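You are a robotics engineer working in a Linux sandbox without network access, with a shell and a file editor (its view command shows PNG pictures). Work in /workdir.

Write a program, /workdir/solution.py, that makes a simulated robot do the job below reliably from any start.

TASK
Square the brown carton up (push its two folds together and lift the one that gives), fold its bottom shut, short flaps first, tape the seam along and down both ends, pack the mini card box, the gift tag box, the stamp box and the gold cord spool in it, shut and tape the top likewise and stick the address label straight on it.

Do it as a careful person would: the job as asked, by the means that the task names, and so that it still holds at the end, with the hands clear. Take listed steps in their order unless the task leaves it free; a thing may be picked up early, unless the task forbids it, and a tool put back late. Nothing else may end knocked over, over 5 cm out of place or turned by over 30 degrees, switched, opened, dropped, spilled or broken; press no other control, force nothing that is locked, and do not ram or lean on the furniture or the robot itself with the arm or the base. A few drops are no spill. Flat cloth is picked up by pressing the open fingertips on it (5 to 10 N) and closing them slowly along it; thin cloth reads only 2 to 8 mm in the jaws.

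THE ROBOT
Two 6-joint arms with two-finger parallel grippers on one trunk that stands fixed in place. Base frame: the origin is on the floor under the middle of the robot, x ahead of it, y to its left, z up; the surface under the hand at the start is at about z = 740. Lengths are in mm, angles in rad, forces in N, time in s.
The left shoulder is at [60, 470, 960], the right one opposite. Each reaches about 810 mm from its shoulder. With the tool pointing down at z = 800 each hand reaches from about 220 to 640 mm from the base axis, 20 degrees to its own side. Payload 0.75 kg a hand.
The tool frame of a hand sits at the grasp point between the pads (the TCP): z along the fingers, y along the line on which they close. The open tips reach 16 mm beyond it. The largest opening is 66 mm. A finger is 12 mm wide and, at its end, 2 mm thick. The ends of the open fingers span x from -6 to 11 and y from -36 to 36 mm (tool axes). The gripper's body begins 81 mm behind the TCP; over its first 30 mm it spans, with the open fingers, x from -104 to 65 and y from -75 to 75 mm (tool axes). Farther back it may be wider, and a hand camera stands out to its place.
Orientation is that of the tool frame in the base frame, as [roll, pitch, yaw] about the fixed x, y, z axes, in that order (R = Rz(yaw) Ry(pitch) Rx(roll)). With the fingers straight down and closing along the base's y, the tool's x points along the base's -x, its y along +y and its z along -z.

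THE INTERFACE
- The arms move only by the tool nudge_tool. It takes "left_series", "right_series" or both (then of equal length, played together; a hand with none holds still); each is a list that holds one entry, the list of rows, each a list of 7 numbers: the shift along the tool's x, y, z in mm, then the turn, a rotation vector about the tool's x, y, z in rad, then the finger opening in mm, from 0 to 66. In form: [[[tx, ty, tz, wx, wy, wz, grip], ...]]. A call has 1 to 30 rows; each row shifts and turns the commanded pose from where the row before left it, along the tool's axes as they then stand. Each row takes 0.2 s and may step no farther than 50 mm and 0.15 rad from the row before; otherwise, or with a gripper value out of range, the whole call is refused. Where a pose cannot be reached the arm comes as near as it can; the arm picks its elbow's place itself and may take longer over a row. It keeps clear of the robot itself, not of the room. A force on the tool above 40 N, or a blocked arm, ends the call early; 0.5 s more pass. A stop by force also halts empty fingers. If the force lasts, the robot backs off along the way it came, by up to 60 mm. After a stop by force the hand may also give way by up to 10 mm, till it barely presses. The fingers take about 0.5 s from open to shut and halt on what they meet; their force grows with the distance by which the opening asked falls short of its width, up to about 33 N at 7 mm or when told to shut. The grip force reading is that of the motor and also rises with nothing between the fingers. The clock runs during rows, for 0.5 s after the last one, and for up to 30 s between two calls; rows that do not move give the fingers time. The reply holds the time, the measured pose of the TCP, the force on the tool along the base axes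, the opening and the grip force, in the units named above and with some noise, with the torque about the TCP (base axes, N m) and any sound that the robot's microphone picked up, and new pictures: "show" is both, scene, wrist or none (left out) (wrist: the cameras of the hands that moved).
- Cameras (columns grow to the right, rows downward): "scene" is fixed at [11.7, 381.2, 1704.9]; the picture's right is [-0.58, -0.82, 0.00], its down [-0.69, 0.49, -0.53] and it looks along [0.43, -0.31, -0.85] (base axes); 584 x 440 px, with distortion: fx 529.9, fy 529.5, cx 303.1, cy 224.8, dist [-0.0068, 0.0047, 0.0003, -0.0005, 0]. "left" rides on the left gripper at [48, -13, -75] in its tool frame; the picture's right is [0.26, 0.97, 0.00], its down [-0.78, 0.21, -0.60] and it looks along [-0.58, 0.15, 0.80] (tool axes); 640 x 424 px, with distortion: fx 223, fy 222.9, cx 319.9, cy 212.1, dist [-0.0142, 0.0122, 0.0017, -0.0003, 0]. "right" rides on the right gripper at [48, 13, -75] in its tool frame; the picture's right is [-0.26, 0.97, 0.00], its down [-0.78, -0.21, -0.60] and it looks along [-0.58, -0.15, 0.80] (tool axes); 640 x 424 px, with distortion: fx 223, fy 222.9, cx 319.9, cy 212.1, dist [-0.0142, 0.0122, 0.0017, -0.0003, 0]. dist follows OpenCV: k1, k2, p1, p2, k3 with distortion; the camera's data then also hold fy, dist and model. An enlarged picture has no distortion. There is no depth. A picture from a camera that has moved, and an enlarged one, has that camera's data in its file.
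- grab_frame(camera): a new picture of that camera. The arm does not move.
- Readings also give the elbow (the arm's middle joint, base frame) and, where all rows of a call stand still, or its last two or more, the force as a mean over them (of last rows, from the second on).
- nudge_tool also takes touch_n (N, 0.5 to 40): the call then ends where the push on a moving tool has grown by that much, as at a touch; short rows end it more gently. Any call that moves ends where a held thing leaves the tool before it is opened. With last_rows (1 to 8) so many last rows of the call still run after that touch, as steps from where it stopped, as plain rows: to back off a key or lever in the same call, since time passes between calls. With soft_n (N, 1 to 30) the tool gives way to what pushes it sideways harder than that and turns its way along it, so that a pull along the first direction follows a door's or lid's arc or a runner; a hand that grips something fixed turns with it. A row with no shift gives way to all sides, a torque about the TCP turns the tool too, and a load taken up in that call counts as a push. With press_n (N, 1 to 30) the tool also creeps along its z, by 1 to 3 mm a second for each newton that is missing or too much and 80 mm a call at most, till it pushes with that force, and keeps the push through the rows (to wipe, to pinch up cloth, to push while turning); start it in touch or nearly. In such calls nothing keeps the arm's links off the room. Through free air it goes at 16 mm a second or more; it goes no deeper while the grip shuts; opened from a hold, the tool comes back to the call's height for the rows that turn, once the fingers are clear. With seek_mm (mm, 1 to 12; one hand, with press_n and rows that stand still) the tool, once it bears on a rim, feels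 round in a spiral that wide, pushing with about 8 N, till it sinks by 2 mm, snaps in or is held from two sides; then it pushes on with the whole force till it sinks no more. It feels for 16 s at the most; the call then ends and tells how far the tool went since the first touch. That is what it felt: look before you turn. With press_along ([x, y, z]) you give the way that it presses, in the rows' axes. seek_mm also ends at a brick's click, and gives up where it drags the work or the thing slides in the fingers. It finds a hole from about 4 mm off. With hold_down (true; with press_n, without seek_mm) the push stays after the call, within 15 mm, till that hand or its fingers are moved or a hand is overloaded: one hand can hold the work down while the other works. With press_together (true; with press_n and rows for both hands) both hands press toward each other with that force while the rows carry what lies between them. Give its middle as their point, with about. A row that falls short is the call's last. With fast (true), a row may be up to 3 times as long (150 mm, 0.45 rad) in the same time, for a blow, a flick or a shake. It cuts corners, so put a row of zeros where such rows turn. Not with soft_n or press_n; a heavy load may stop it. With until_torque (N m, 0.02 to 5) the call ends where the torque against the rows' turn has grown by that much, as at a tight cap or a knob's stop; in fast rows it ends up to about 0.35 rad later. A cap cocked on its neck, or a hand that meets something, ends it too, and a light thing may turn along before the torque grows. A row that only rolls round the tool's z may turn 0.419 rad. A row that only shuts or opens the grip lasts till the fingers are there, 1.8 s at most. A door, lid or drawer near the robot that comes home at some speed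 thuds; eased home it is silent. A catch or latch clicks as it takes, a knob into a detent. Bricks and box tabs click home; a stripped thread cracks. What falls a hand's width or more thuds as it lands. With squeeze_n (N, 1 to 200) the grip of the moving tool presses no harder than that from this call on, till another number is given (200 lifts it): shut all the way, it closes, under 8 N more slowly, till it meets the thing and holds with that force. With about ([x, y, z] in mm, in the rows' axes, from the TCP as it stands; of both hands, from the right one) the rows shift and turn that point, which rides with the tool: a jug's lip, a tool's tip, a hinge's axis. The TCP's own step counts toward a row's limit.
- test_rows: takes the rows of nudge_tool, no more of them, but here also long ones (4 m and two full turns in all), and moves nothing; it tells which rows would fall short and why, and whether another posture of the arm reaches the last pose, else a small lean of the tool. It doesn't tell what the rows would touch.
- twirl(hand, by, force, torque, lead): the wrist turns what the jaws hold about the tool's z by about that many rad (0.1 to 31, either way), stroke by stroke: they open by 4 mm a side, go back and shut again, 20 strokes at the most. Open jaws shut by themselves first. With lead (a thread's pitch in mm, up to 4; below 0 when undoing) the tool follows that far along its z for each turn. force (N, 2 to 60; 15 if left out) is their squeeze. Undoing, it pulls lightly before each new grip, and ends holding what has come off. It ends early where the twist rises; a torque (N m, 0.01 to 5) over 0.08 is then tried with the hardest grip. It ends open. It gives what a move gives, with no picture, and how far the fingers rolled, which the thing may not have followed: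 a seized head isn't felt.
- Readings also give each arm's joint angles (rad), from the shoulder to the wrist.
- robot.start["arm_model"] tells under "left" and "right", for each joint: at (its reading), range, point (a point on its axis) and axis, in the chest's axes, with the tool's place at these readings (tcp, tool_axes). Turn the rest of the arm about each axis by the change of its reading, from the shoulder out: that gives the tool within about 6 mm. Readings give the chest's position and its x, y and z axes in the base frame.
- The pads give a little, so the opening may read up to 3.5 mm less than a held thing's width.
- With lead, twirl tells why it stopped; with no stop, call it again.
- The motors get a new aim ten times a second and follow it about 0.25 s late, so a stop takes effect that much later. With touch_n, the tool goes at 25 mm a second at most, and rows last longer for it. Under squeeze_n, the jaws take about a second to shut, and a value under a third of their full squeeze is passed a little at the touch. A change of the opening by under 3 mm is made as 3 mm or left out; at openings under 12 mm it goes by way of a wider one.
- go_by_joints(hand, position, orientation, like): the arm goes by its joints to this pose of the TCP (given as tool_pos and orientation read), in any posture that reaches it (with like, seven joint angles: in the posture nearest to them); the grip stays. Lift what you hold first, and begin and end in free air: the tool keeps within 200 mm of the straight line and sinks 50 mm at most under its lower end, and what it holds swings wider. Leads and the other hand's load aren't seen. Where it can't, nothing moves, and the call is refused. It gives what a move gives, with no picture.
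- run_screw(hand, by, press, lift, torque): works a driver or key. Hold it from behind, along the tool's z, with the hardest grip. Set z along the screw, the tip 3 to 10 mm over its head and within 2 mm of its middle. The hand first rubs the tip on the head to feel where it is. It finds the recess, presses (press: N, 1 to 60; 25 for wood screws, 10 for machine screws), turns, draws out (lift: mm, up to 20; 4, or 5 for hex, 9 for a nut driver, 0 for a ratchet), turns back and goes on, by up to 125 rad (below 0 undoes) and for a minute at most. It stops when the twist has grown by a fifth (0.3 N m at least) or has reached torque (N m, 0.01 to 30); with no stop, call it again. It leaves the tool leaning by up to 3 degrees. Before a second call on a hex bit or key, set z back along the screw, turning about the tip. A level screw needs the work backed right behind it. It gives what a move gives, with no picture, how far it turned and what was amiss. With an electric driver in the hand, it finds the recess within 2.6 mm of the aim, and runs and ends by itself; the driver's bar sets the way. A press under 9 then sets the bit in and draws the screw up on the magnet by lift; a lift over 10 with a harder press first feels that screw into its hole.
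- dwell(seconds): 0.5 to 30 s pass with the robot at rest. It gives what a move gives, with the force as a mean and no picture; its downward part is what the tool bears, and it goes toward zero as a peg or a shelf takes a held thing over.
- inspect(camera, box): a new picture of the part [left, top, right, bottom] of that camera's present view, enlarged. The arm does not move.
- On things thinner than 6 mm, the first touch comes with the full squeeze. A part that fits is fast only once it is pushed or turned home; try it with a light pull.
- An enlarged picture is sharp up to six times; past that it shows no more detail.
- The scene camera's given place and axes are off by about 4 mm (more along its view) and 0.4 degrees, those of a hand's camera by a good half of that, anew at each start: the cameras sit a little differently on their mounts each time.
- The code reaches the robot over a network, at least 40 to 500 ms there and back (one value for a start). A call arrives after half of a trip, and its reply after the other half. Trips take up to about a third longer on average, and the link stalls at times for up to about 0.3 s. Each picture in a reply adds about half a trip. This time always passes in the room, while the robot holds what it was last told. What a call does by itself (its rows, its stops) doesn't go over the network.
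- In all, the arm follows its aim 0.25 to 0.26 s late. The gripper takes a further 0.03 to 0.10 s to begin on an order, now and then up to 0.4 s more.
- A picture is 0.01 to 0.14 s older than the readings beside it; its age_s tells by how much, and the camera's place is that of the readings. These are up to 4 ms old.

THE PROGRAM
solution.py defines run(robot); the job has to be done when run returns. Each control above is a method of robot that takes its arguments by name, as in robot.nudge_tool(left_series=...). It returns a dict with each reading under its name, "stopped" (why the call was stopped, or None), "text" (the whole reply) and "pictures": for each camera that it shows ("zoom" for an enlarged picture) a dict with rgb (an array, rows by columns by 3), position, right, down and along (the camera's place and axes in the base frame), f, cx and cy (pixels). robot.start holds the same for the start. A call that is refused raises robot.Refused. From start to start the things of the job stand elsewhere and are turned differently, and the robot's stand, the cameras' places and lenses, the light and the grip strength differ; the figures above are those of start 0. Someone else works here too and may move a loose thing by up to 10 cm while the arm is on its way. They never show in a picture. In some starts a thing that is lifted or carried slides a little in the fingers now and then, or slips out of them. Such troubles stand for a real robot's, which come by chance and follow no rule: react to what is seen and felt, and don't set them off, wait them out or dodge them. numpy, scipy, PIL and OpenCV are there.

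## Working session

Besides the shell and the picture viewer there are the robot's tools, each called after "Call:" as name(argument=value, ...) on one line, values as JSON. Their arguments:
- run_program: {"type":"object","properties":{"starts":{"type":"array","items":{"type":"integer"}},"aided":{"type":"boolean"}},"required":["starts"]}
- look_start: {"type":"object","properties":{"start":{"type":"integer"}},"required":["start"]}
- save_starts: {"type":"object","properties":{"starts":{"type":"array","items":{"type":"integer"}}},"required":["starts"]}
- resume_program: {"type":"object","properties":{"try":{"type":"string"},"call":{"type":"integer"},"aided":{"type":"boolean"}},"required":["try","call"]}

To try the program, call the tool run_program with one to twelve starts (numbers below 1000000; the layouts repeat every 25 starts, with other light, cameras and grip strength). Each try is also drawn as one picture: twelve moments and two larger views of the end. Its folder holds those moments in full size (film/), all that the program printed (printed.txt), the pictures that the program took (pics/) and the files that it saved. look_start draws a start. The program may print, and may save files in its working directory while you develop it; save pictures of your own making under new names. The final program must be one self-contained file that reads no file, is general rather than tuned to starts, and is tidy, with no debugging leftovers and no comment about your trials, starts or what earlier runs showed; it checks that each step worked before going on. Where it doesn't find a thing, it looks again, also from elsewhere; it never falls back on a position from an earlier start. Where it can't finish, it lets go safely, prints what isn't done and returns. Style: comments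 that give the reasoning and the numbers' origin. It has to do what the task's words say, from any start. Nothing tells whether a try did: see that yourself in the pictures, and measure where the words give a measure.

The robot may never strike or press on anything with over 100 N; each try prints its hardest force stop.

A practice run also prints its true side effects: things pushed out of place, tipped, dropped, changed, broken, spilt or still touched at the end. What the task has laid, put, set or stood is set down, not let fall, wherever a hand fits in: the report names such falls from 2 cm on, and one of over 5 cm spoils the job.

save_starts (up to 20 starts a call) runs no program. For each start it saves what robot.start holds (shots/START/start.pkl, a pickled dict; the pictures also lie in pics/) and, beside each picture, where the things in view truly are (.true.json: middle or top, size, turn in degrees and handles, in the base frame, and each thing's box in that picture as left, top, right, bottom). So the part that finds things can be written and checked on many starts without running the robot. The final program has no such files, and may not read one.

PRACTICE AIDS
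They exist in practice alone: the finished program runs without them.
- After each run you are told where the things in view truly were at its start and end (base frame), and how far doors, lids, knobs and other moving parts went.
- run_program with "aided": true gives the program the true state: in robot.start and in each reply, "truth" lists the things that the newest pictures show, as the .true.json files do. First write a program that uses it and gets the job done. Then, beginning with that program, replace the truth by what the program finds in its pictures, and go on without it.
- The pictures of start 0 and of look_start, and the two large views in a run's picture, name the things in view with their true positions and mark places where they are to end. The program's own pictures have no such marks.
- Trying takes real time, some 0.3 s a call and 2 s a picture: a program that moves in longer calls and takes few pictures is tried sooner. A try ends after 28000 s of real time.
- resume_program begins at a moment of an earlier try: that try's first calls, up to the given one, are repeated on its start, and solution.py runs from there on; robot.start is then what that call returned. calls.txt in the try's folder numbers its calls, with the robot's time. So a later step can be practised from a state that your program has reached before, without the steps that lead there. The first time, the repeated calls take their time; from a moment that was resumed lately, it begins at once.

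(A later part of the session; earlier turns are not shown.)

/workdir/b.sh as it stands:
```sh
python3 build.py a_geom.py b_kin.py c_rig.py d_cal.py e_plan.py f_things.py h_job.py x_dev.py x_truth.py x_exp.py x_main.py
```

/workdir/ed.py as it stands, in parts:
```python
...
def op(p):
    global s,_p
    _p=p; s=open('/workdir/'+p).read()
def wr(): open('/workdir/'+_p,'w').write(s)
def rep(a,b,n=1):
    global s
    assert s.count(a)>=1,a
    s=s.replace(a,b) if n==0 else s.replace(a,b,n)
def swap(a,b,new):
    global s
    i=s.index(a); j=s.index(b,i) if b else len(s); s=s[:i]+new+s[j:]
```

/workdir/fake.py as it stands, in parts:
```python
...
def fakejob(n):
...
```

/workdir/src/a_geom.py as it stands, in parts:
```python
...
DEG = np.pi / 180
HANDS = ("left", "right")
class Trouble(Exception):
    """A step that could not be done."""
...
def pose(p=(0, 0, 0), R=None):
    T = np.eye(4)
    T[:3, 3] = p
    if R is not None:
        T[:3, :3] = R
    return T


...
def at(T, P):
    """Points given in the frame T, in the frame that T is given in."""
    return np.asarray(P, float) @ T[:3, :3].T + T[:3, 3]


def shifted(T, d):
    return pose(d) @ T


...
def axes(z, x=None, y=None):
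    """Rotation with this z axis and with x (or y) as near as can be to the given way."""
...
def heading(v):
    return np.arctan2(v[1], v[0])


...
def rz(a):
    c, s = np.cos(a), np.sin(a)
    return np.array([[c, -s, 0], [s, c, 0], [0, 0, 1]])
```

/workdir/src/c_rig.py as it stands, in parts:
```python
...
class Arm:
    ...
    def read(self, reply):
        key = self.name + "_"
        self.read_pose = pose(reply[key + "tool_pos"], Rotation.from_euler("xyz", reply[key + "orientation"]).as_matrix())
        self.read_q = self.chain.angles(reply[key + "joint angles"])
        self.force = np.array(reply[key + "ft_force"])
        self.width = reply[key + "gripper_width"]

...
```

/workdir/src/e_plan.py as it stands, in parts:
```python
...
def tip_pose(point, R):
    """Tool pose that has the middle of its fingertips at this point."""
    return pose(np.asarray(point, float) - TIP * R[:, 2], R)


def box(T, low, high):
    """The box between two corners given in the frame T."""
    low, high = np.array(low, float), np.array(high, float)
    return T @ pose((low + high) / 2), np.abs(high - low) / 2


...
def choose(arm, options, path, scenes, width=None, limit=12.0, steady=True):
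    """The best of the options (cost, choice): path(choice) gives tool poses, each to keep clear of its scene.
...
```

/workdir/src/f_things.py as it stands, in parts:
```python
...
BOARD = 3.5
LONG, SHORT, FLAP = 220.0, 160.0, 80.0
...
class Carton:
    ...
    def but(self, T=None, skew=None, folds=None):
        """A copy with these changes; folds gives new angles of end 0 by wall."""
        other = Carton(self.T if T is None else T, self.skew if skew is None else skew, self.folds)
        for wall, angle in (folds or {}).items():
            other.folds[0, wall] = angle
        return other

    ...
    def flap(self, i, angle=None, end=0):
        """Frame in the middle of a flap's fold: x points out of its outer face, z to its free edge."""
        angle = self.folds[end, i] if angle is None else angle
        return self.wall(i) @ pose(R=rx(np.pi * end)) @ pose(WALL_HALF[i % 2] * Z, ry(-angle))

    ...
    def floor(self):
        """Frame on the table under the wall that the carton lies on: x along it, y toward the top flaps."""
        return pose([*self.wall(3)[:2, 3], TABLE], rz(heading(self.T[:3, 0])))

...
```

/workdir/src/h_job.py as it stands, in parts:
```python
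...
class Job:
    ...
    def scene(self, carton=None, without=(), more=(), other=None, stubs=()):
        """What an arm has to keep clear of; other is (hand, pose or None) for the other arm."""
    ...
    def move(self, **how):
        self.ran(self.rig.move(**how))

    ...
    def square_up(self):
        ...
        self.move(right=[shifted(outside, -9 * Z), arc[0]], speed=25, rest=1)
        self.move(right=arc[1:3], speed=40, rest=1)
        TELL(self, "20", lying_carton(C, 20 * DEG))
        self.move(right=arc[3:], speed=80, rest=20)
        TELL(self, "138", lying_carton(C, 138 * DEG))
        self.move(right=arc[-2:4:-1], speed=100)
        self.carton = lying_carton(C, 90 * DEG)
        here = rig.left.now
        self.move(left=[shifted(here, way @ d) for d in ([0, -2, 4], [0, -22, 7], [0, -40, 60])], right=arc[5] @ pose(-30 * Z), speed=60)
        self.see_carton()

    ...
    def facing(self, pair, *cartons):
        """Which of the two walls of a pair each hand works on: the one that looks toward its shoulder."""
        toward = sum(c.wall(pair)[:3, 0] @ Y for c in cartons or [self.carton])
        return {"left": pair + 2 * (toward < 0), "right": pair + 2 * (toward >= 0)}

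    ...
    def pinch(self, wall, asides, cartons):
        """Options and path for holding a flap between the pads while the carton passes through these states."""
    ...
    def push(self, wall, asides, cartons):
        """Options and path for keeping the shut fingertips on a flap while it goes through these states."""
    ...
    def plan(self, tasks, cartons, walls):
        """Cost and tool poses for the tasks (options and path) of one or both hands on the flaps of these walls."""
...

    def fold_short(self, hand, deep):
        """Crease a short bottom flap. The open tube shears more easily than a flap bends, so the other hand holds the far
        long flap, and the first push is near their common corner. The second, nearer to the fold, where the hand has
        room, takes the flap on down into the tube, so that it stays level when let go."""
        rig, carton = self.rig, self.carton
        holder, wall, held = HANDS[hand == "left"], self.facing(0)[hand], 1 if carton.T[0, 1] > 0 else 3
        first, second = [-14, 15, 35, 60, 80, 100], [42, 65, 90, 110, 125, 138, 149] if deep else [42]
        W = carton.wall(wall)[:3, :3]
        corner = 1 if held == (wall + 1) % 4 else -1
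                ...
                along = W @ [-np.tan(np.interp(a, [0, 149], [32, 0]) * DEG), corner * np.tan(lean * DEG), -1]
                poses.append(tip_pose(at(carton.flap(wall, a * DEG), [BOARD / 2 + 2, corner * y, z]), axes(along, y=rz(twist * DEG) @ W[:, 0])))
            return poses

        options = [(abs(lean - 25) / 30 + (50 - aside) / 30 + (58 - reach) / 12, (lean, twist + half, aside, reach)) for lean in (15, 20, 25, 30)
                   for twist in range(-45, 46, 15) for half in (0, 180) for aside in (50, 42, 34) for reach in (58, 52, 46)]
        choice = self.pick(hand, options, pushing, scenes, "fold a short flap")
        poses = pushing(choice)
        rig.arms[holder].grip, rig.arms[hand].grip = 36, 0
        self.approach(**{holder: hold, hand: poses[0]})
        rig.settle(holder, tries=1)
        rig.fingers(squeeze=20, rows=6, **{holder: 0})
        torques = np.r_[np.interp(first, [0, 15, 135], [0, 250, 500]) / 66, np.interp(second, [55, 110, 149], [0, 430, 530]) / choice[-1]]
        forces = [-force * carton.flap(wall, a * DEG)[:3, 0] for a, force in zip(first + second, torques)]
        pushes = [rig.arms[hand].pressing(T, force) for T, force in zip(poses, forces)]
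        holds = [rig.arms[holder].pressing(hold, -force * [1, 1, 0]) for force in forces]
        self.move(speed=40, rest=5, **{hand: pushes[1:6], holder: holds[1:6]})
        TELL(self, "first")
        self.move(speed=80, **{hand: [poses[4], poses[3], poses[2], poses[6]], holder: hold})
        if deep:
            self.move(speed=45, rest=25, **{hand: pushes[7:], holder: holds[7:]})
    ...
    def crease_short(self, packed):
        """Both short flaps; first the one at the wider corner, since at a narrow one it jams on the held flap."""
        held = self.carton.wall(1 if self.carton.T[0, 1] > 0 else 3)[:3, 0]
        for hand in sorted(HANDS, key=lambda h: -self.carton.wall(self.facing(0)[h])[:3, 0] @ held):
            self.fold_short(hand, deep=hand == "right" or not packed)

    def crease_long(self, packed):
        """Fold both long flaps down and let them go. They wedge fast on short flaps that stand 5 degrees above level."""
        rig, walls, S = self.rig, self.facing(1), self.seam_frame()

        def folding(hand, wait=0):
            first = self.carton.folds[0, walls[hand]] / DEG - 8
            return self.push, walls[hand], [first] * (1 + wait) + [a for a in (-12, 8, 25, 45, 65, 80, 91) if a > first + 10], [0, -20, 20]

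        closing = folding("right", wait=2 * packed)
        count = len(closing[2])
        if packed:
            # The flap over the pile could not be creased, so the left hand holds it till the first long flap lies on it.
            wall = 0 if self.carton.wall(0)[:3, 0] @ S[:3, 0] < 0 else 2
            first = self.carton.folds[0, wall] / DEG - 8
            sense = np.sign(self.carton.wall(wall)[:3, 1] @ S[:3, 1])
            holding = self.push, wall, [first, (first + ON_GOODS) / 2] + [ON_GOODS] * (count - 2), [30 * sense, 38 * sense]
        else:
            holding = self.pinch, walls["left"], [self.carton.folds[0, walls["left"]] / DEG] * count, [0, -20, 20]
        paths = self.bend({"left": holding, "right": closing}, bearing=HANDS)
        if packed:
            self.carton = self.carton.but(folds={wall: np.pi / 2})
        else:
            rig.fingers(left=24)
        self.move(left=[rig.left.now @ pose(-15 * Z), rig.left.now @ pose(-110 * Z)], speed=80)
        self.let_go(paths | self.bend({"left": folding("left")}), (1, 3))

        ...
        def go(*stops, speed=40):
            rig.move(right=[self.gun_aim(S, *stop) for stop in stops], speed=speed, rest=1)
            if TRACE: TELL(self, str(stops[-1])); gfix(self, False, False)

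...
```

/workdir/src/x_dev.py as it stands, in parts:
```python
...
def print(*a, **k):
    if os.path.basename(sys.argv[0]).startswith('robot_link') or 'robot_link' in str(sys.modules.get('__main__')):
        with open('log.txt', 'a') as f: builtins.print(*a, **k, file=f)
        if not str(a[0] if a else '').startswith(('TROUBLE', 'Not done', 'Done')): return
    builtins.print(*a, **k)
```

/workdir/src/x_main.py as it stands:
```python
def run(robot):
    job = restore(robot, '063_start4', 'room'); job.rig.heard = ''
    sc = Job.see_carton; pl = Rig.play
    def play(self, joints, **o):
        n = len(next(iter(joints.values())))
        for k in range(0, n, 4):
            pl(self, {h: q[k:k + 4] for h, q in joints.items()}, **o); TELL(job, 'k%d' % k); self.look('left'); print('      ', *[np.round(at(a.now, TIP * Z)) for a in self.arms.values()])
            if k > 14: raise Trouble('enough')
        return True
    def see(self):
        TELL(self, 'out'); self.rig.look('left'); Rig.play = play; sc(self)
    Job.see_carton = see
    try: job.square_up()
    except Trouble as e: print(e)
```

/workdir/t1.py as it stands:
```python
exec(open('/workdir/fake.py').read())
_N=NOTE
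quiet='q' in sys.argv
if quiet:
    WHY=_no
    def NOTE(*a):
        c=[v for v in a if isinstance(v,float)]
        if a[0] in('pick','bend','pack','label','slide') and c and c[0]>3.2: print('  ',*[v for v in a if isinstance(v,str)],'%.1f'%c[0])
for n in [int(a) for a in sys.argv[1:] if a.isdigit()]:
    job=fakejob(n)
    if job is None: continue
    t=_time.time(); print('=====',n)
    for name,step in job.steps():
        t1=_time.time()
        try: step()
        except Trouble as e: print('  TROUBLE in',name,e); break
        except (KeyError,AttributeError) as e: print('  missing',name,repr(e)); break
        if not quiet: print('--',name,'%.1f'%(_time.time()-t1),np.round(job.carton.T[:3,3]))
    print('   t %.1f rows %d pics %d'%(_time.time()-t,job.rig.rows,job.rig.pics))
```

View /workdir/v/a.png

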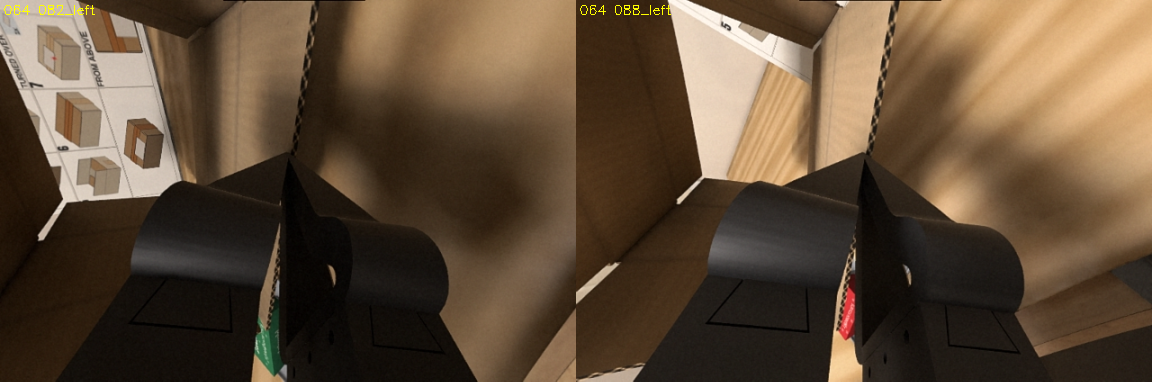

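```bash
cd /workdir
cp src/main_std.txt src/x_main.py; cat > /tmp/e.py <<'E'
exec(open('/workdir/ed.py').read())
op('src/h_job.py')
rep('''        self.move(left=[shifted(here, way @ d) for d in ([0, -2, 4], [0, -22, 7], [0, -40, 60])], right=arc[5] @ pose(-30 * Z), speed=60)
''', '''        rig.left.grip = 14      # the flap's edge may have wedged itself between the shut pads
        self.move(left=shifted(here, way @ [0, -2, 6]), right=arc[5] @ pose(-30 * Z), speed=60, rest=2)
        self.move(left=[shifted(here, way @ d) for d in ([0, -22, 12], [0, -40, 60])], speed=60)
''')
swap('    def fold_short(self, hand, deep):', '        rig.arms[holder].grip, rig.arms[hand].grip = 36, 0', '''    def plan_short(self, hand, held, first, second):
        """Cost, the holder's pose, the other hand's poses at these angles, and the lever of its second push."""
        carton, holder, wall = self.carton, HANDS[hand == "left"], self.facing(0)[hand]
        W, corner = carton.wall(wall)[:3, :3], 1 if held == (wall + 1) % 4 else -1
        cost, hold = self.plan({holder: self.pinch(held, [corner * a for a in (70, 55, 40)], [carton])}, [carton], [held])
        if hold is None:
            return np.inf, None, None, None
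        margins = [box(carton.flap(i), [-10, -LONG / 2, 30], [10, LONG / 2, FLAP + 8]) for i in (1, 3)]
        scenes = [self.scene(carton.but(folds={wall: a * DEG}), more=margins, other=(holder, hold[holder][0])) for a in first + second]

        def pushing(choice):
            lean, twist, aside, reach = choice
            poses = []
            for a, y, z in [(a, 62, 66) for a in first] + [(a, aside, reach) for a in second]:
                along = W @ [-np.tan(np.interp(a, [0, 149], [32, 0]) * DEG), corner * np.tan(lean * DEG), -1]
                poses.append(tip_pose(at(carton.flap(wall, a * DEG), [BOARD / 2 + 2, corner * y, z]), axes(along, y=rz(twist * DEG) @ W[:, 0])))
            return poses

        best = 25 + carton.folds[0, held] / DEG / 2
        options = [(abs(lean - best) / 30 + (50 - aside) / 30 + (58 - reach) / 12, (lean, twist + half, aside, reach)) for lean in range(5, 31, 5)
                   for twist in range(-45, 46, 15) for half in (0, 180) for aside in (50, 42, 34) for reach in (58, 52, 46)]
        more, choice = choose(self.rig.arms[hand], options, pushing, scenes, 0.0)
        NOTE("short", hand, held, cost, more, choice)
        return (cost + more, hold[holder][0], pushing(choice), choice[-1]) if choice else (np.inf, None, None, None)

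    def fold_short(self, hand, helds, deep):
        """Crease a short flap. The carton slides or shears more easily than a flap bends, so the other hand holds one of the
        long flaps named, and the first push is near their common corner. A deep second one, nearer to the fold, where the
        hand has room, takes the flap on down into the carton, so that it stays level when let go."""
        rig, carton = self.rig, self.carton
        holder, wall = HANDS[hand == "left"], self.facing(0)[hand]
        first, second = [-14, 15, 35, 60, 80, 100], [42, 65, 90, 110, 125, 138, 151] if deep else [42]
        _, hold, poses, reach = min((self.plan_short(hand, held, first, second) for held in helds), key=lambda plan: plan[0])
        if poses is None:
            raise Trouble("the hands have no room to fold a short flap")
''')
rep('[0, 430, 530]) / choice[-1]]', '[0, 430, 530]) / reach]')
swap('        held = self.carton.wall(1 if self.carton.T[0, 1] > 0 else 3)[:3, 0]', '    def crease_long(', '''        far = 1 if self.carton.T[0, 1] > 0 else 3
        for hand in sorted(HANDS, key=lambda h: -self.carton.wall(self.facing(0)[h])[:3, 0] @ self.carton.wall(far)[:3, 0]):
            self.fold_short(hand, (1, 3) if packed else [far], deep=hand == "right" or not packed)

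''')
wr()
E
python3 /tmp/e.py; sh b.sh; python3 t1.py 0 2>&1 | grep 'short\|TROU'; cat > /tmp/a.py <<'E'
exec(open('/workdir/fake.py').read())
for n in range(25):
    j=fakejob(n)
    if j: C=j.carton.floor(); print('%d:(%d,%d,%d)'%(n,C[0,3],C[1,3],heading(C[:3,0])/DEG),end=' ')
E
python3 /tmp/a.py
```

```text
   short right 1 0.54 2.93 (25,135,42,58)
   short left 1 0.54 2.93 (25,45,42,58)
-- short 4.4 [400.   0. 870.]
       #6 short 3 ball[-15 -46 -50] at[332 62 840] strain 0.0[-50 51 64 -5 80 43]
       #2 short -82 ball[ 5 33 7] at[396 88 964] strain 0.5[-50 43 42 -6 111 40]
       #6 short 1 ball[ -98 9 -132] at[403 -33 928] strain 0.0[-50 49 62 -5 85 43]
   short left 1 2.94 1.04 (10,0,50,58)
   short left 3 0.13 1.11 (15,0,50,58)
   short right 1 1.38 1.71 (10,-30,50,58)
   short right 3 0.14 2.20 (10,150,42,58)
0:(409,135,-105) 1:(378,127,-97) 3:(493,77,-98) 4:(364,157,-82) 5:(475,57,-97) 6:(470,208,-80) 7:(488,144,-83) 8:(434,131,-108) 9:(444,69,-78) 10:(498,40,-90) 11:(485,12,-89) 12:(423,40,-105) 13:(424,158,-76) 14:(469,-40,-74) 15:(449,155,-87) 16:(458,50,-104) 17:(487,180,-89) 18:(448,137,-86) 19:(466,109,-95) 20:(432,30,-90) 21:(399,60,-84) 22:(499,164,-103) 23:(478,129,-94) 
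```

Call:
run_program(starts=[47,46,33,31], aided=true)

```text
start 47: the program ran to its end; ended at 147 s after 71 calls; force stops 0; side effects: swap tray was pushed out of place; swap front bottom is still touched; picture: runs/065_start47/film.png
truly, at the start (base frame, mm): brown carton middle [499.0, 164.0, 742.0], turned -103.0 degrees; mini card box middle [587.0, 410.0, 761.0], turned -89.0 degrees; brown carton inside top [456.0, 174.0, 823.0], turned -103.0 degrees; gift tag box middle [497.0, 407.0, 758.0], turned -94.0 degrees; stamp box middle [409.0, 456.0, 759.0], turned -87.0 degrees; gold cord spool middle [408.0, 361.0, 761.0], turned 89.0 degrees; address label middle [452.0, -427.0, 815.0], turned -104.0 degrees; brown carton back bottom flap middle [374.0, 29.0, 751.0], turned to 0.0 degrees (shut 90.0, open 0.0); brown carton left bottom flap middle [421.0, 213.0, 748.0], turned to 0.0 degrees (shut 90.0, open 0.0); brown carton back wall middle [463.0, 8.0, 751.0], turned to 178.0 degrees (shut 90.0, open 0.0); brown carton front bottom flap middle [410.0, 185.0, 742.0], turned to 0.0 degrees (shut 90.0, open 0.0); goods tray middle [497.0, 412.0, 745.0], turned -91.0 degrees; brown carton left wall middle [506.0, 193.0, 748.0], turned to 2.0 degrees (shut 90.0, open 0.0); brown carton back top flap middle [552.0, -12.0, 751.0], turned to 0.0 degrees (shut 90.0, open 0.0); brown carton left top flap middle [591.0, 174.0, 748.0], turned to 0.0 degrees (shut 90.0, open 0.0); red tape gun middle [513.0, -247.0, 769.0], turned -13.0 degrees
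truly, at the end (base frame, mm): brown carton middle [425.0, 239.0, 980.0], turned 111.0 degrees; mini card box middle [551.0, 533.0, 761.0], turned -85.0 degrees; brown carton inside top [358.0, 252.0, 1043.0], turned 111.0 degrees; gift tag box middle [436.0, 562.0, 758.0], turned -112.0 degrees; stamp box middle [364.0, 579.0, 759.0], turned -93.0 degrees; gold cord spool middle [362.0, 456.0, 761.0], turned 110.0 degrees; address label middle [452.0, -427.0, 815.0], turned -104.0 degrees; brown carton front bottom flap middle [445.0, 292.0, 1052.0], turned to -3.3 degrees (shut 90.0, open 0.0); brown carton left bottom flap middle [397.0, 219.0, 1112.0], turned to -1.3 degrees (shut 90.0, open 0.0); brown carton right bottom flap middle [329.0, 399.0, 998.0], turned to 1.3 degrees (shut 90.0, open 0.0); brown carton back bottom flap middle [285.0, 332.0, 1062.0], turned to -0.7 degrees (shut 90.0, open 0.0); brown carton left wall middle [380.0, 169.0, 1041.0], turned to 61.0 degrees (shut 90.0, open 0.0); brown carton right wall middle [313.0, 349.0, 928.0], turned to 61.0 degrees (shut 90.0, open 0.0); brown carton back wall middle [268.0, 280.0, 989.0], turned to 119.0 degrees (shut 90.0, open 0.0); brown carton left top flap middle [364.0, 120.0, 971.0], turned to 1.1 degrees (shut 90.0, open 0.0); brown carton front top flap middle [407.0, 186.0, 908.0], turned to 0.9 degrees (shut 90.0, open 0.0)
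truly, parts that move: brown carton back bottom flap turns from 90 (shut) to 0 (open) degrees: 0 at the start, -0.7 to 0.5 on the way, -0.7 at the end; brown carton left bottom flap turns from 90 (shut) to 0 (open) degrees: 0 at the start, -1.8 to 0.4 on the way, -1.3 at the end; brown carton back wall turns from 90 (shut) to 0 (open) degrees: 178 at the start, 45 to 178 on the way, 119 at the end; brown carton front bottom flap turns from 90 (shut) to 0 (open) degrees: 0 at the start, -3.3 to 1.5 on the way, -3.3 at the end; brown carton left wall turns from 90 (shut) to 0 (open) degrees: 2 at the start, 2 to 135 on the way, 61 at the end; brown carton back top flap turns from 90 (shut) to 0 (open) degrees: 0 at the start, 0 to 0 on the way, 0 at the end; brown carton left top flap turns from 90 (shut) to 0 (open) degrees: 0 at the start, 0 to 1.1 on the way, 1.1 at the end; brown carton front top flap turns from 90 (shut) to 0 (open) degrees: 0 at the start, 0 to 1.1 on the way, 0.9 at the end
TROUBLE the hands have no room to take the carton by a flap

start 46: the program ran to its end; ended at 171 s after 96 calls; force stops 1, the hardest at 44 N; side effects: swap tray was pushed out of place; picture: runs/065_start46/film.png
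truly, at the start (base frame, mm): brown carton middle [399.0, 60.0, 742.0], turned -84.0 degrees; mini card box middle [480.0, 320.0, 761.0], turned -90.0 degrees; brown carton inside top [355.0, 55.0, 823.0], turned -84.0 degrees; gift tag box middle [390.0, 318.0, 758.0], turned -95.0 degrees; stamp box middle [304.0, 370.0, 759.0], turned -88.0 degrees; gold cord spool middle [300.0, 275.0, 761.0], turned 88.0 degrees; address label middle [347.0, -482.0, 815.0], turned -93.0 degrees; brown carton back bottom flap middle [325.0, -109.0, 751.0], turned to 0.0 degrees (shut 90.0, open 0.0); goods tray middle [390.0, 323.0, 745.0], turned -92.0 degrees; brown carton front bottom flap middle [308.0, 50.0, 742.0], turned to 0.0 degrees (shut 90.0, open 0.0); brown carton back wall middle [415.0, -100.0, 751.0], turned to 178.0 degrees (shut 90.0, open 0.0); brown carton left bottom flap middle [309.0, 81.0, 748.0], turned to 0.0 degrees (shut 90.0, open 0.0); brown carton left wall middle [396.0, 90.0, 748.0], turned to 2.0 degrees (shut 90.0, open 0.0); brown carton left top flap middle [483.0, 98.0, 748.0], turned to 0.0 degrees (shut 90.0, open 0.0); brown carton back top flap middle [506.0, -90.0, 751.0], turned to 0.0 degrees (shut 90.0, open 0.0); brown carton front top flap middle [490.0, 69.0, 742.0], turned to 0.0 degrees (shut 90.0, open 0.0)
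truly, at the end (base frame, mm): brown carton middle [317.0, 12.0, 871.0], turned -82.0 degrees; mini card box middle [327.0, 398.0, 761.0], turned -110.0 degrees; gift tag box middle [260.0, 379.0, 758.0], turned -107.0 degrees; stamp box middle [198.0, 425.0, 759.0], turned -90.0 degrees; gold cord spool middle [197.0, 329.0, 761.0], turned 87.0 degrees; brown carton front bottom flap middle [317.0, 12.0, 963.0], turned to 0.2 degrees (shut 90.0, open 0.0); brown carton left bottom flap middle [383.0, 131.0, 959.0], turned to -1.2 degrees (shut 90.0, open 0.0); brown carton left wall middle [383.0, 130.0, 871.0], turned to 86.6 degrees (shut 90.0, open 0.0); brown carton back bottom flap middle [479.0, 25.0, 963.0], turned to 1.2 degrees (shut 90.0, open 0.0); brown carton right bottom flap middle [414.0, -91.0, 959.0], turned to 1.3 degrees (shut 90.0, open 0.0); brown carton back wall middle [480.0, 26.0, 871.0], turned to 93.4 degrees (shut 90.0, open 0.0); brown carton front top flap middle [317.0, 12.0, 780.0], turned to 0.3 degrees (shut 90.0, open 0.0); brown carton right wall middle [414.0, -92.0, 871.0], turned to 86.6 degrees (shut 90.0, open 0.0); brown carton left top flap middle [383.0, 129.0, 784.0], turned to 1.1 degrees (shut 90.0, open 0.0); brown carton back top flap middle [479.0, 25.0, 780.0], turned to 1.2 degrees (shut 90.0, open 0.0); brown carton right top flap middle [414.0, -92.0, 784.0], turned to -0.0 degrees (shut 90.0, open 0.0)
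truly, parts that move: brown carton back bottom flap turns from 90 (shut) to 0 (open) degrees: 0 at the start, -1.2 to 1.9 on the way, 1.2 at the end; brown carton front bottom flap turns from 90 (shut) to 0 (open) degrees: 0 at the start, -1.7 to 1.4 on the way, 0.2 at the end; brown carton back wall turns from 90 (shut) to 0 (open) degrees: 178 at the start, 45 to 178 on the way, 93.4 at the end; brown carton left bottom flap turns from 90 (shut) to 0 (open) degrees: 0 at the start, -2.5 to 0.3 on the way, -1.2 at the end; brown carton left wall turns from 90 (shut) to 0 (open) degrees: 2 at the start, 2 to 135 on the way, 86.6 at the end; brown carton left top flap turns from 90 (shut) to 0 (open) degrees: 0 at the start, 0 to 1.3 on the way, 1.1 at the end; brown carton back top flap turns from 90 (shut) to 0 (open) degrees: 0 at the start, 0 to 1.2 on the way, 1.2 at the end; brown carton front top flap turns from 90 (shut) to 0 (open) degrees: 0 at the start, 0 to 1.6 on the way, 0.3 at the end
TROUBLE an arm met something that it should not have

start 33: the program ran to its end; ended at 342 s after 164 calls; force stops 0; side effects: swap tray was pushed out of place; swap is still touched; picture: runs/065_start33/film.png
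truly, at the start (base frame, mm): brown carton middle [434.0, 131.0, 742.0], turned -108.0 degrees; mini card box middle [516.0, 368.0, 761.0], turned -96.0 degrees; brown carton inside top [392.0, 145.0, 823.0], turned -108.0 degrees; gift tag box middle [426.0, 376.0, 758.0], turned -101.0 degrees; stamp box middle [346.0, 437.0, 759.0], turned -94.0 degrees; gold cord spool middle [333.0, 343.0, 761.0], turned 82.0 degrees; address label middle [335.0, -395.0, 815.0], turned -92.0 degrees; brown carton back wall middle [385.0, -21.0, 751.0], turned to 178.0 degrees (shut 90.0, open 0.0); brown carton back bottom flap middle [299.0, 7.0, 751.0], turned to 0.0 degrees (shut 90.0, open 0.0); brown carton right bottom flap middle [293.0, -23.0, 745.0], turned to -0.0 degrees (shut 90.0, open 0.0); brown carton back top flap middle [472.0, -49.0, 751.0], turned to 0.0 degrees (shut 90.0, open 0.0); goods tray middle [427.0, 381.0, 745.0], turned -98.0 degrees; brown carton front bottom flap middle [347.0, 159.0, 742.0], turned to 0.0 degrees (shut 90.0, open 0.0); brown carton left wall middle [443.0, 160.0, 748.0], turned to 2.0 degrees (shut 90.0, open 0.0); brown carton left bottom flap middle [360.0, 186.0, 748.0], turned to 0.0 degrees (shut 90.0, open 0.0); red tape gun middle [424.0, -230.0, 769.0], turned -8.0 degrees
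truly, at the end (base frame, mm): brown carton middle [335.0, 26.0, 871.0], turned -38.0 degrees; mini card box middle [287.0, 604.0, 761.0], turned -58.0 degrees; gift tag box middle [267.0, 508.0, 758.0], turned -53.0 degrees; stamp box middle [214.0, 492.0, 759.0], turned -53.0 degrees; gold cord spool middle [256.0, 439.0, 761.0], turned 141.0 degrees; address label middle [335.0, -395.0, 815.0], turned -92.0 degrees; brown carton back bottom flap middle [491.0, 73.0, 963.0], turned to 1.2 degrees (shut 90.0, open 0.0); brown carton front bottom flap middle [336.0, 27.0, 963.0], turned to 1.0 degrees (shut 90.0, open 0.0); brown carton front top flap middle [335.0, 26.0, 780.0], turned to -0.4 degrees (shut 90.0, open 0.0); brown carton right wall middle [501.0, -19.0, 871.0], turned to 53.6 degrees (shut 90.0, open 0.0); brown carton right bottom flap middle [501.0, -19.0, 959.0], turned to 1.1 degrees (shut 90.0, open 0.0); brown carton left wall middle [326.0, 119.0, 871.0], turned to 53.6 degrees (shut 90.0, open 0.0); brown carton back wall middle [491.0, 73.0, 871.0], turned to 126.4 degrees (shut 90.0, open 0.0); brown carton right top flap middle [501.0, -20.0, 784.0], turned to -0.8 degrees (shut 90.0, open 0.0); brown carton left bottom flap middle [326.0, 118.0, 959.0], turned to 0.8 degrees (shut 90.0, open 0.0); brown carton left top flap middle [326.0, 120.0, 784.0], turned to -1.3 degrees (shut 90.0, open 0.0)
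truly, parts that move: brown carton back wall turns from 90 (shut) to 0 (open) degrees: 178 at the start, 45 to 178 on the way, 126.4 at the end; brown carton back bottom flap turns from 90 (shut) to 0 (open) degrees: 0 at the start, -1.6 to 1.2 on the way, 1.2 at the end; brown carton right bottom flap turns from 90 (shut) to 0 (open) degrees: -0 at the start, -0.4 to 4.8 on the way, 1.1 at the end; brown carton back top flap turns from 90 (shut) to 0 (open) degrees: 0 at the start, 0 to 7.9 on the way, 0.8 at the end; brown carton front bottom flap turns from 90 (shut) to 0 (open) degrees: 0 at the start, -1.9 to 1.5 on the way, 1 at the end; brown carton left wall turns from 90 (shut) to 0 (open) degrees: 2 at the start, 2 to 135 on the way, 53.6 at the end; brown carton left bottom flap turns from 90 (shut) to 0 (open) degrees: 0 at the start, -2.5 to 3.8 on the way, 0.8 at the end; brown carton left top flap turns from 90 (shut) to 0 (open) degrees: 0 at the start, -1.8 to 1.5 on the way, -1.3 at the end
TROUBLE the carton has moved

start 31: the program ran to its end; ended at 338 s after 163 calls; force stops 0; side effects: swap tray was pushed out of place; picture: runs/065_start31/film.png
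truly, at the start (base frame, mm): brown carton middle [470.0, 208.0, 742.0], turned -80.0 degrees; mini card box middle [593.0, 449.0, 761.0], turned -93.0 degrees; brown carton inside top [426.0, 200.0, 823.0], turned -80.0 degrees; gift tag box middle [503.0, 452.0, 758.0], turned -98.0 degrees; stamp box middle [420.0, 508.0, 759.0], turned -91.0 degrees; gold cord spool middle [411.0, 413.0, 761.0], turned 85.0 degrees; address label middle [459.0, -347.0, 815.0], turned -88.0 degrees; brown carton back bottom flap middle [408.0, 34.0, 751.0], turned to 0.0 degrees (shut 90.0, open 0.0); brown carton front bottom flap middle [380.0, 192.0, 742.0], turned to 0.0 degrees (shut 90.0, open 0.0); brown carton left bottom flap middle [378.0, 222.0, 748.0], turned to 0.0 degrees (shut 90.0, open 0.0); brown carton back wall middle [498.0, 51.0, 751.0], turned to 178.0 degrees (shut 90.0, open 0.0); brown carton left wall middle [464.0, 238.0, 748.0], turned to 2.0 degrees (shut 90.0, open 0.0); goods tray middle [504.0, 457.0, 745.0], turned -95.0 degrees; brown carton left top flap middle [550.0, 253.0, 748.0], turned to 0.0 degrees (shut 90.0, open 0.0); red tape gun middle [515.0, -164.0, 769.0], turned -2.0 degrees; brown carton back top flap middle [588.0, 67.0, 751.0], turned to 0.0 degrees (shut 90.0, open 0.0)
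truly, at the end (base frame, mm): brown carton middle [314.0, 82.0, 871.0], turned -39.0 degrees; mini card box middle [588.0, 489.0, 761.0], turned -101.0 degrees; brown carton inside top [366.0, 146.0, 916.0], turned -39.0 degrees; gift tag box middle [499.0, 504.0, 758.0], turned -106.0 degrees; stamp box middle [424.0, 570.0, 759.0], turned -99.0 degrees; gold cord spool middle [403.0, 478.0, 761.0], turned 77.0 degrees; address label middle [459.0, -347.0, 815.0], turned -88.0 degrees; brown carton back bottom flap middle [469.0, 131.0, 963.0], turned to 1.3 degrees (shut 90.0, open 0.0); brown carton front bottom flap middle [315.0, 83.0, 963.0], turned to 1.4 degrees (shut 90.0, open 0.0); brown carton front top flap middle [314.0, 82.0, 780.0], turned to -0.4 degrees (shut 90.0, open 0.0); brown carton right wall middle [479.0, 36.0, 871.0], turned to 55.4 degrees (shut 90.0, open 0.0); brown carton right bottom flap middle [478.0, 37.0, 959.0], turned to 1.0 degrees (shut 90.0, open 0.0); brown carton left wall middle [306.0, 178.0, 871.0], turned to 55.4 degrees (shut 90.0, open 0.0); brown carton back wall middle [470.0, 131.0, 871.0], turned to 124.6 degrees (shut 90.0, open 0.0); brown carton right top flap middle [479.0, 35.0, 784.0], turned to -1.4 degrees (shut 90.0, open 0.0); brown carton left bottom flap middle [306.0, 178.0, 959.0], turned to -0.5 degrees (shut 90.0, open 0.0)
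truly, parts that move: brown carton back bottom flap turns from 90 (shut) to 0 (open) degrees: 0 at the start, -6.9 to 1.3 on the way, 1.3 at the end; brown carton front bottom flap turns from 90 (shut) to 0 (open) degrees: 0 at the start, -1.7 to 1.7 on the way, 1.4 at the end; brown carton left bottom flap turns from 90 (shut) to 0 (open) degrees: 0 at the start, -0.5 to 4 on the way, -0.5 at the end; brown carton back wall turns from 90 (shut) to 0 (open) degrees: 178 at the start, 45 to 178 on the way, 124.6 at the end; brown carton left wall turns from 90 (shut) to 0 (open) degrees: 2 at the start, 2 to 135 on the way, 55.4 at the end; brown carton left top flap turns from 90 (shut) to 0 (open) degrees: 0 at the start, -0.6 to 1.5 on the way, -0.6 at the end; brown carton back top flap turns from 90 (shut) to 0 (open) degrees: 0 at the start, -1.3 to 3.7 on the way, 0.6 at the end; brown carton front top flap turns from 90 (shut) to 0 (open) degrees: 0 at the start, -1.3 to 1.2 on the way, -0.4 at the end
TROUBLE the carton has moved
```

```bash
cd /workdir; cat > lq.sh <<'E'
for d in runs/$1*; do echo "#### $d"; grep -v 'pick \|  plan \|heard\|^  *#\|^==\|slide\|swing\|floor\|^first\|^20 \| short ' $d/log.txt | awk '/^carton/ && $NF<22 {next} {print}' | sed 's/  */ /g; s/F1\[[^]]*\]//; s/up\[[^]]*\]//' | cut -c1-${2:-130}; done
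E
sh lq.sh 065
```

```text
#### runs/065_start31
 missing ['shirt basket']
 room [469. 208.] -79.78 3.01 -> [485. 192.] -82.00 2.37 4.70
 square 2.37 z[ 0.7 0.1 -0.71] y[-0.7 -0.1 -0.71] (-92,7,10,1)
 down [ 27.37 -118.87 2.32]
138 [63] K[482 246 801] hd -81  skew 135 F0[5,-1,0,-2]  |l d[5 -4 13] w0 |r d[7 -1 13] w66
carton [71] K[359 288 861] hd -65  skew 83 F0[1,-1,0,?]  off 235
carton [84] K[402 260 871] hd -80  skew 73 F0[0,-1,0,1]  off 92
creased [109] K[413 -55 871] hd -93  skew 117 F0[0,0,4,1]  |l d[-9 -34 46] w0 |r d[-4 10 3] w3
carton [117] K[397 -13 871] hd -90  skew 93 F0[1,-1,1,1]  off 113
creased [129] K[431 54 871] hd -88  skew 43 F0[1,1,1,1]  |l d[-9 -17 3] w3 |r d[-1 34 48] w0
carton [137] K[404 21 871] hd -89  skew 65 F0[1,0,1,1]  off 111
held [158] K[387 84 873] hd -36  skew 38 F0[1,1,0,1]  |l d[-1 0 -2] w2 |r d[-1 1 2] w0
TROUBLE the carton has moved
#### runs/065_start33
 missing []
 room [434. 131.] -107.72 6.26 -> [500. 131.] -98.00 1.40 2.12
 square 0.70 z[ 0.7 -0.09 -0.71] y[-0.7 0.09 -0.71] (-105,0,-10,1)
 down [ 27.64 -117.13 2.99]
138 [63] K[511 188 801] hd -97  skew 135 F0[5,-1,-1,-2]  |l d[7 -5 14] w0 |r d[8 -3 12] w66
carton [71] K[391 281 817] hd -59  skew 65 F0[0,-1,-1,?]  off 322
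creased [109] K[425 -70 871] hd -93  skew 119 F0[0,0,1,1]  |l d[-3 -32 48] w0 |r d[-8 11 0] w3
carton [117] K[409 -27 871] hd -89  skew 93 F0[0,-1,3,1]  off 111
creased [129] K[442 38 871] hd -86  skew 44 F0[2,0,2,0]  |l d[-11 -16 -1] w3 |r d[0 35 54] w0
carton [137] K[422 13 871] hd -88  skew 61 F0[1,-1,2,0]  off 111
held [159] K[408 32 873] hd -35  skew 37 F0[1,1,1,1]  |l d[-1 0 -2] w2 |r d[5 -1 2] w0
TROUBLE the carton has moved
#### runs/065_start46
 missing []
 room [399. 59.] -84.19 14.86 -> [500. 83.] -94.00 1.67 2.68
 square 1.19 z[ 0.71 -0.04 -0.71] y[-0.71 0.04 -0.71] (-105,14,-10,1)
 down [ 29.64 -118.25 3.25]
138 [63] K[512 143 801] hd -94  skew 135 F0[5,0,-1,-2]  |l d[6 -7 15] w0 |r d[4 -2 8] w66
carton [71] K[435 260 830] hd -63  skew 84 F0[1,-1,-1,?]  off 278
carton [84] K[557 307 871] hd -92  skew 88 F0[1,1,-1,1]  off 110
 [call 94] stopped in row 3 (right hand): the force on the tool passed its limit at 44 N (the readings are from after the stop) (h
stopped: stopped in row 3 (right hand): the force on the tool passed its limit at 44 N (the readings are from after the stop) (han
TROUBLE an arm met something that it should not have
#### runs/065_start47
 missing ['shirt basket']
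 room [499. 164.] -103.04 4.50 -> [500. 148.] -94.00 1.12 2.14
 square 1.02 z[ 0.71 -0.04 -0.71] y[-0.71 0.04 -0.71] (-105,0,-10,1)
 down [ 27.51 -117.7 2.89]
138 [63] K[511 204 801] hd -94  skew 135 F0[4,-1,-1,-2]  |l d[5 -5 14] w0 |r d[7 -2 14] w66
carton [71] K[347 259 985] hd -69  skew 119 F0[1,?,?,1]  off 461
TROUBLE the hands have no room to take the carton by a flap
```

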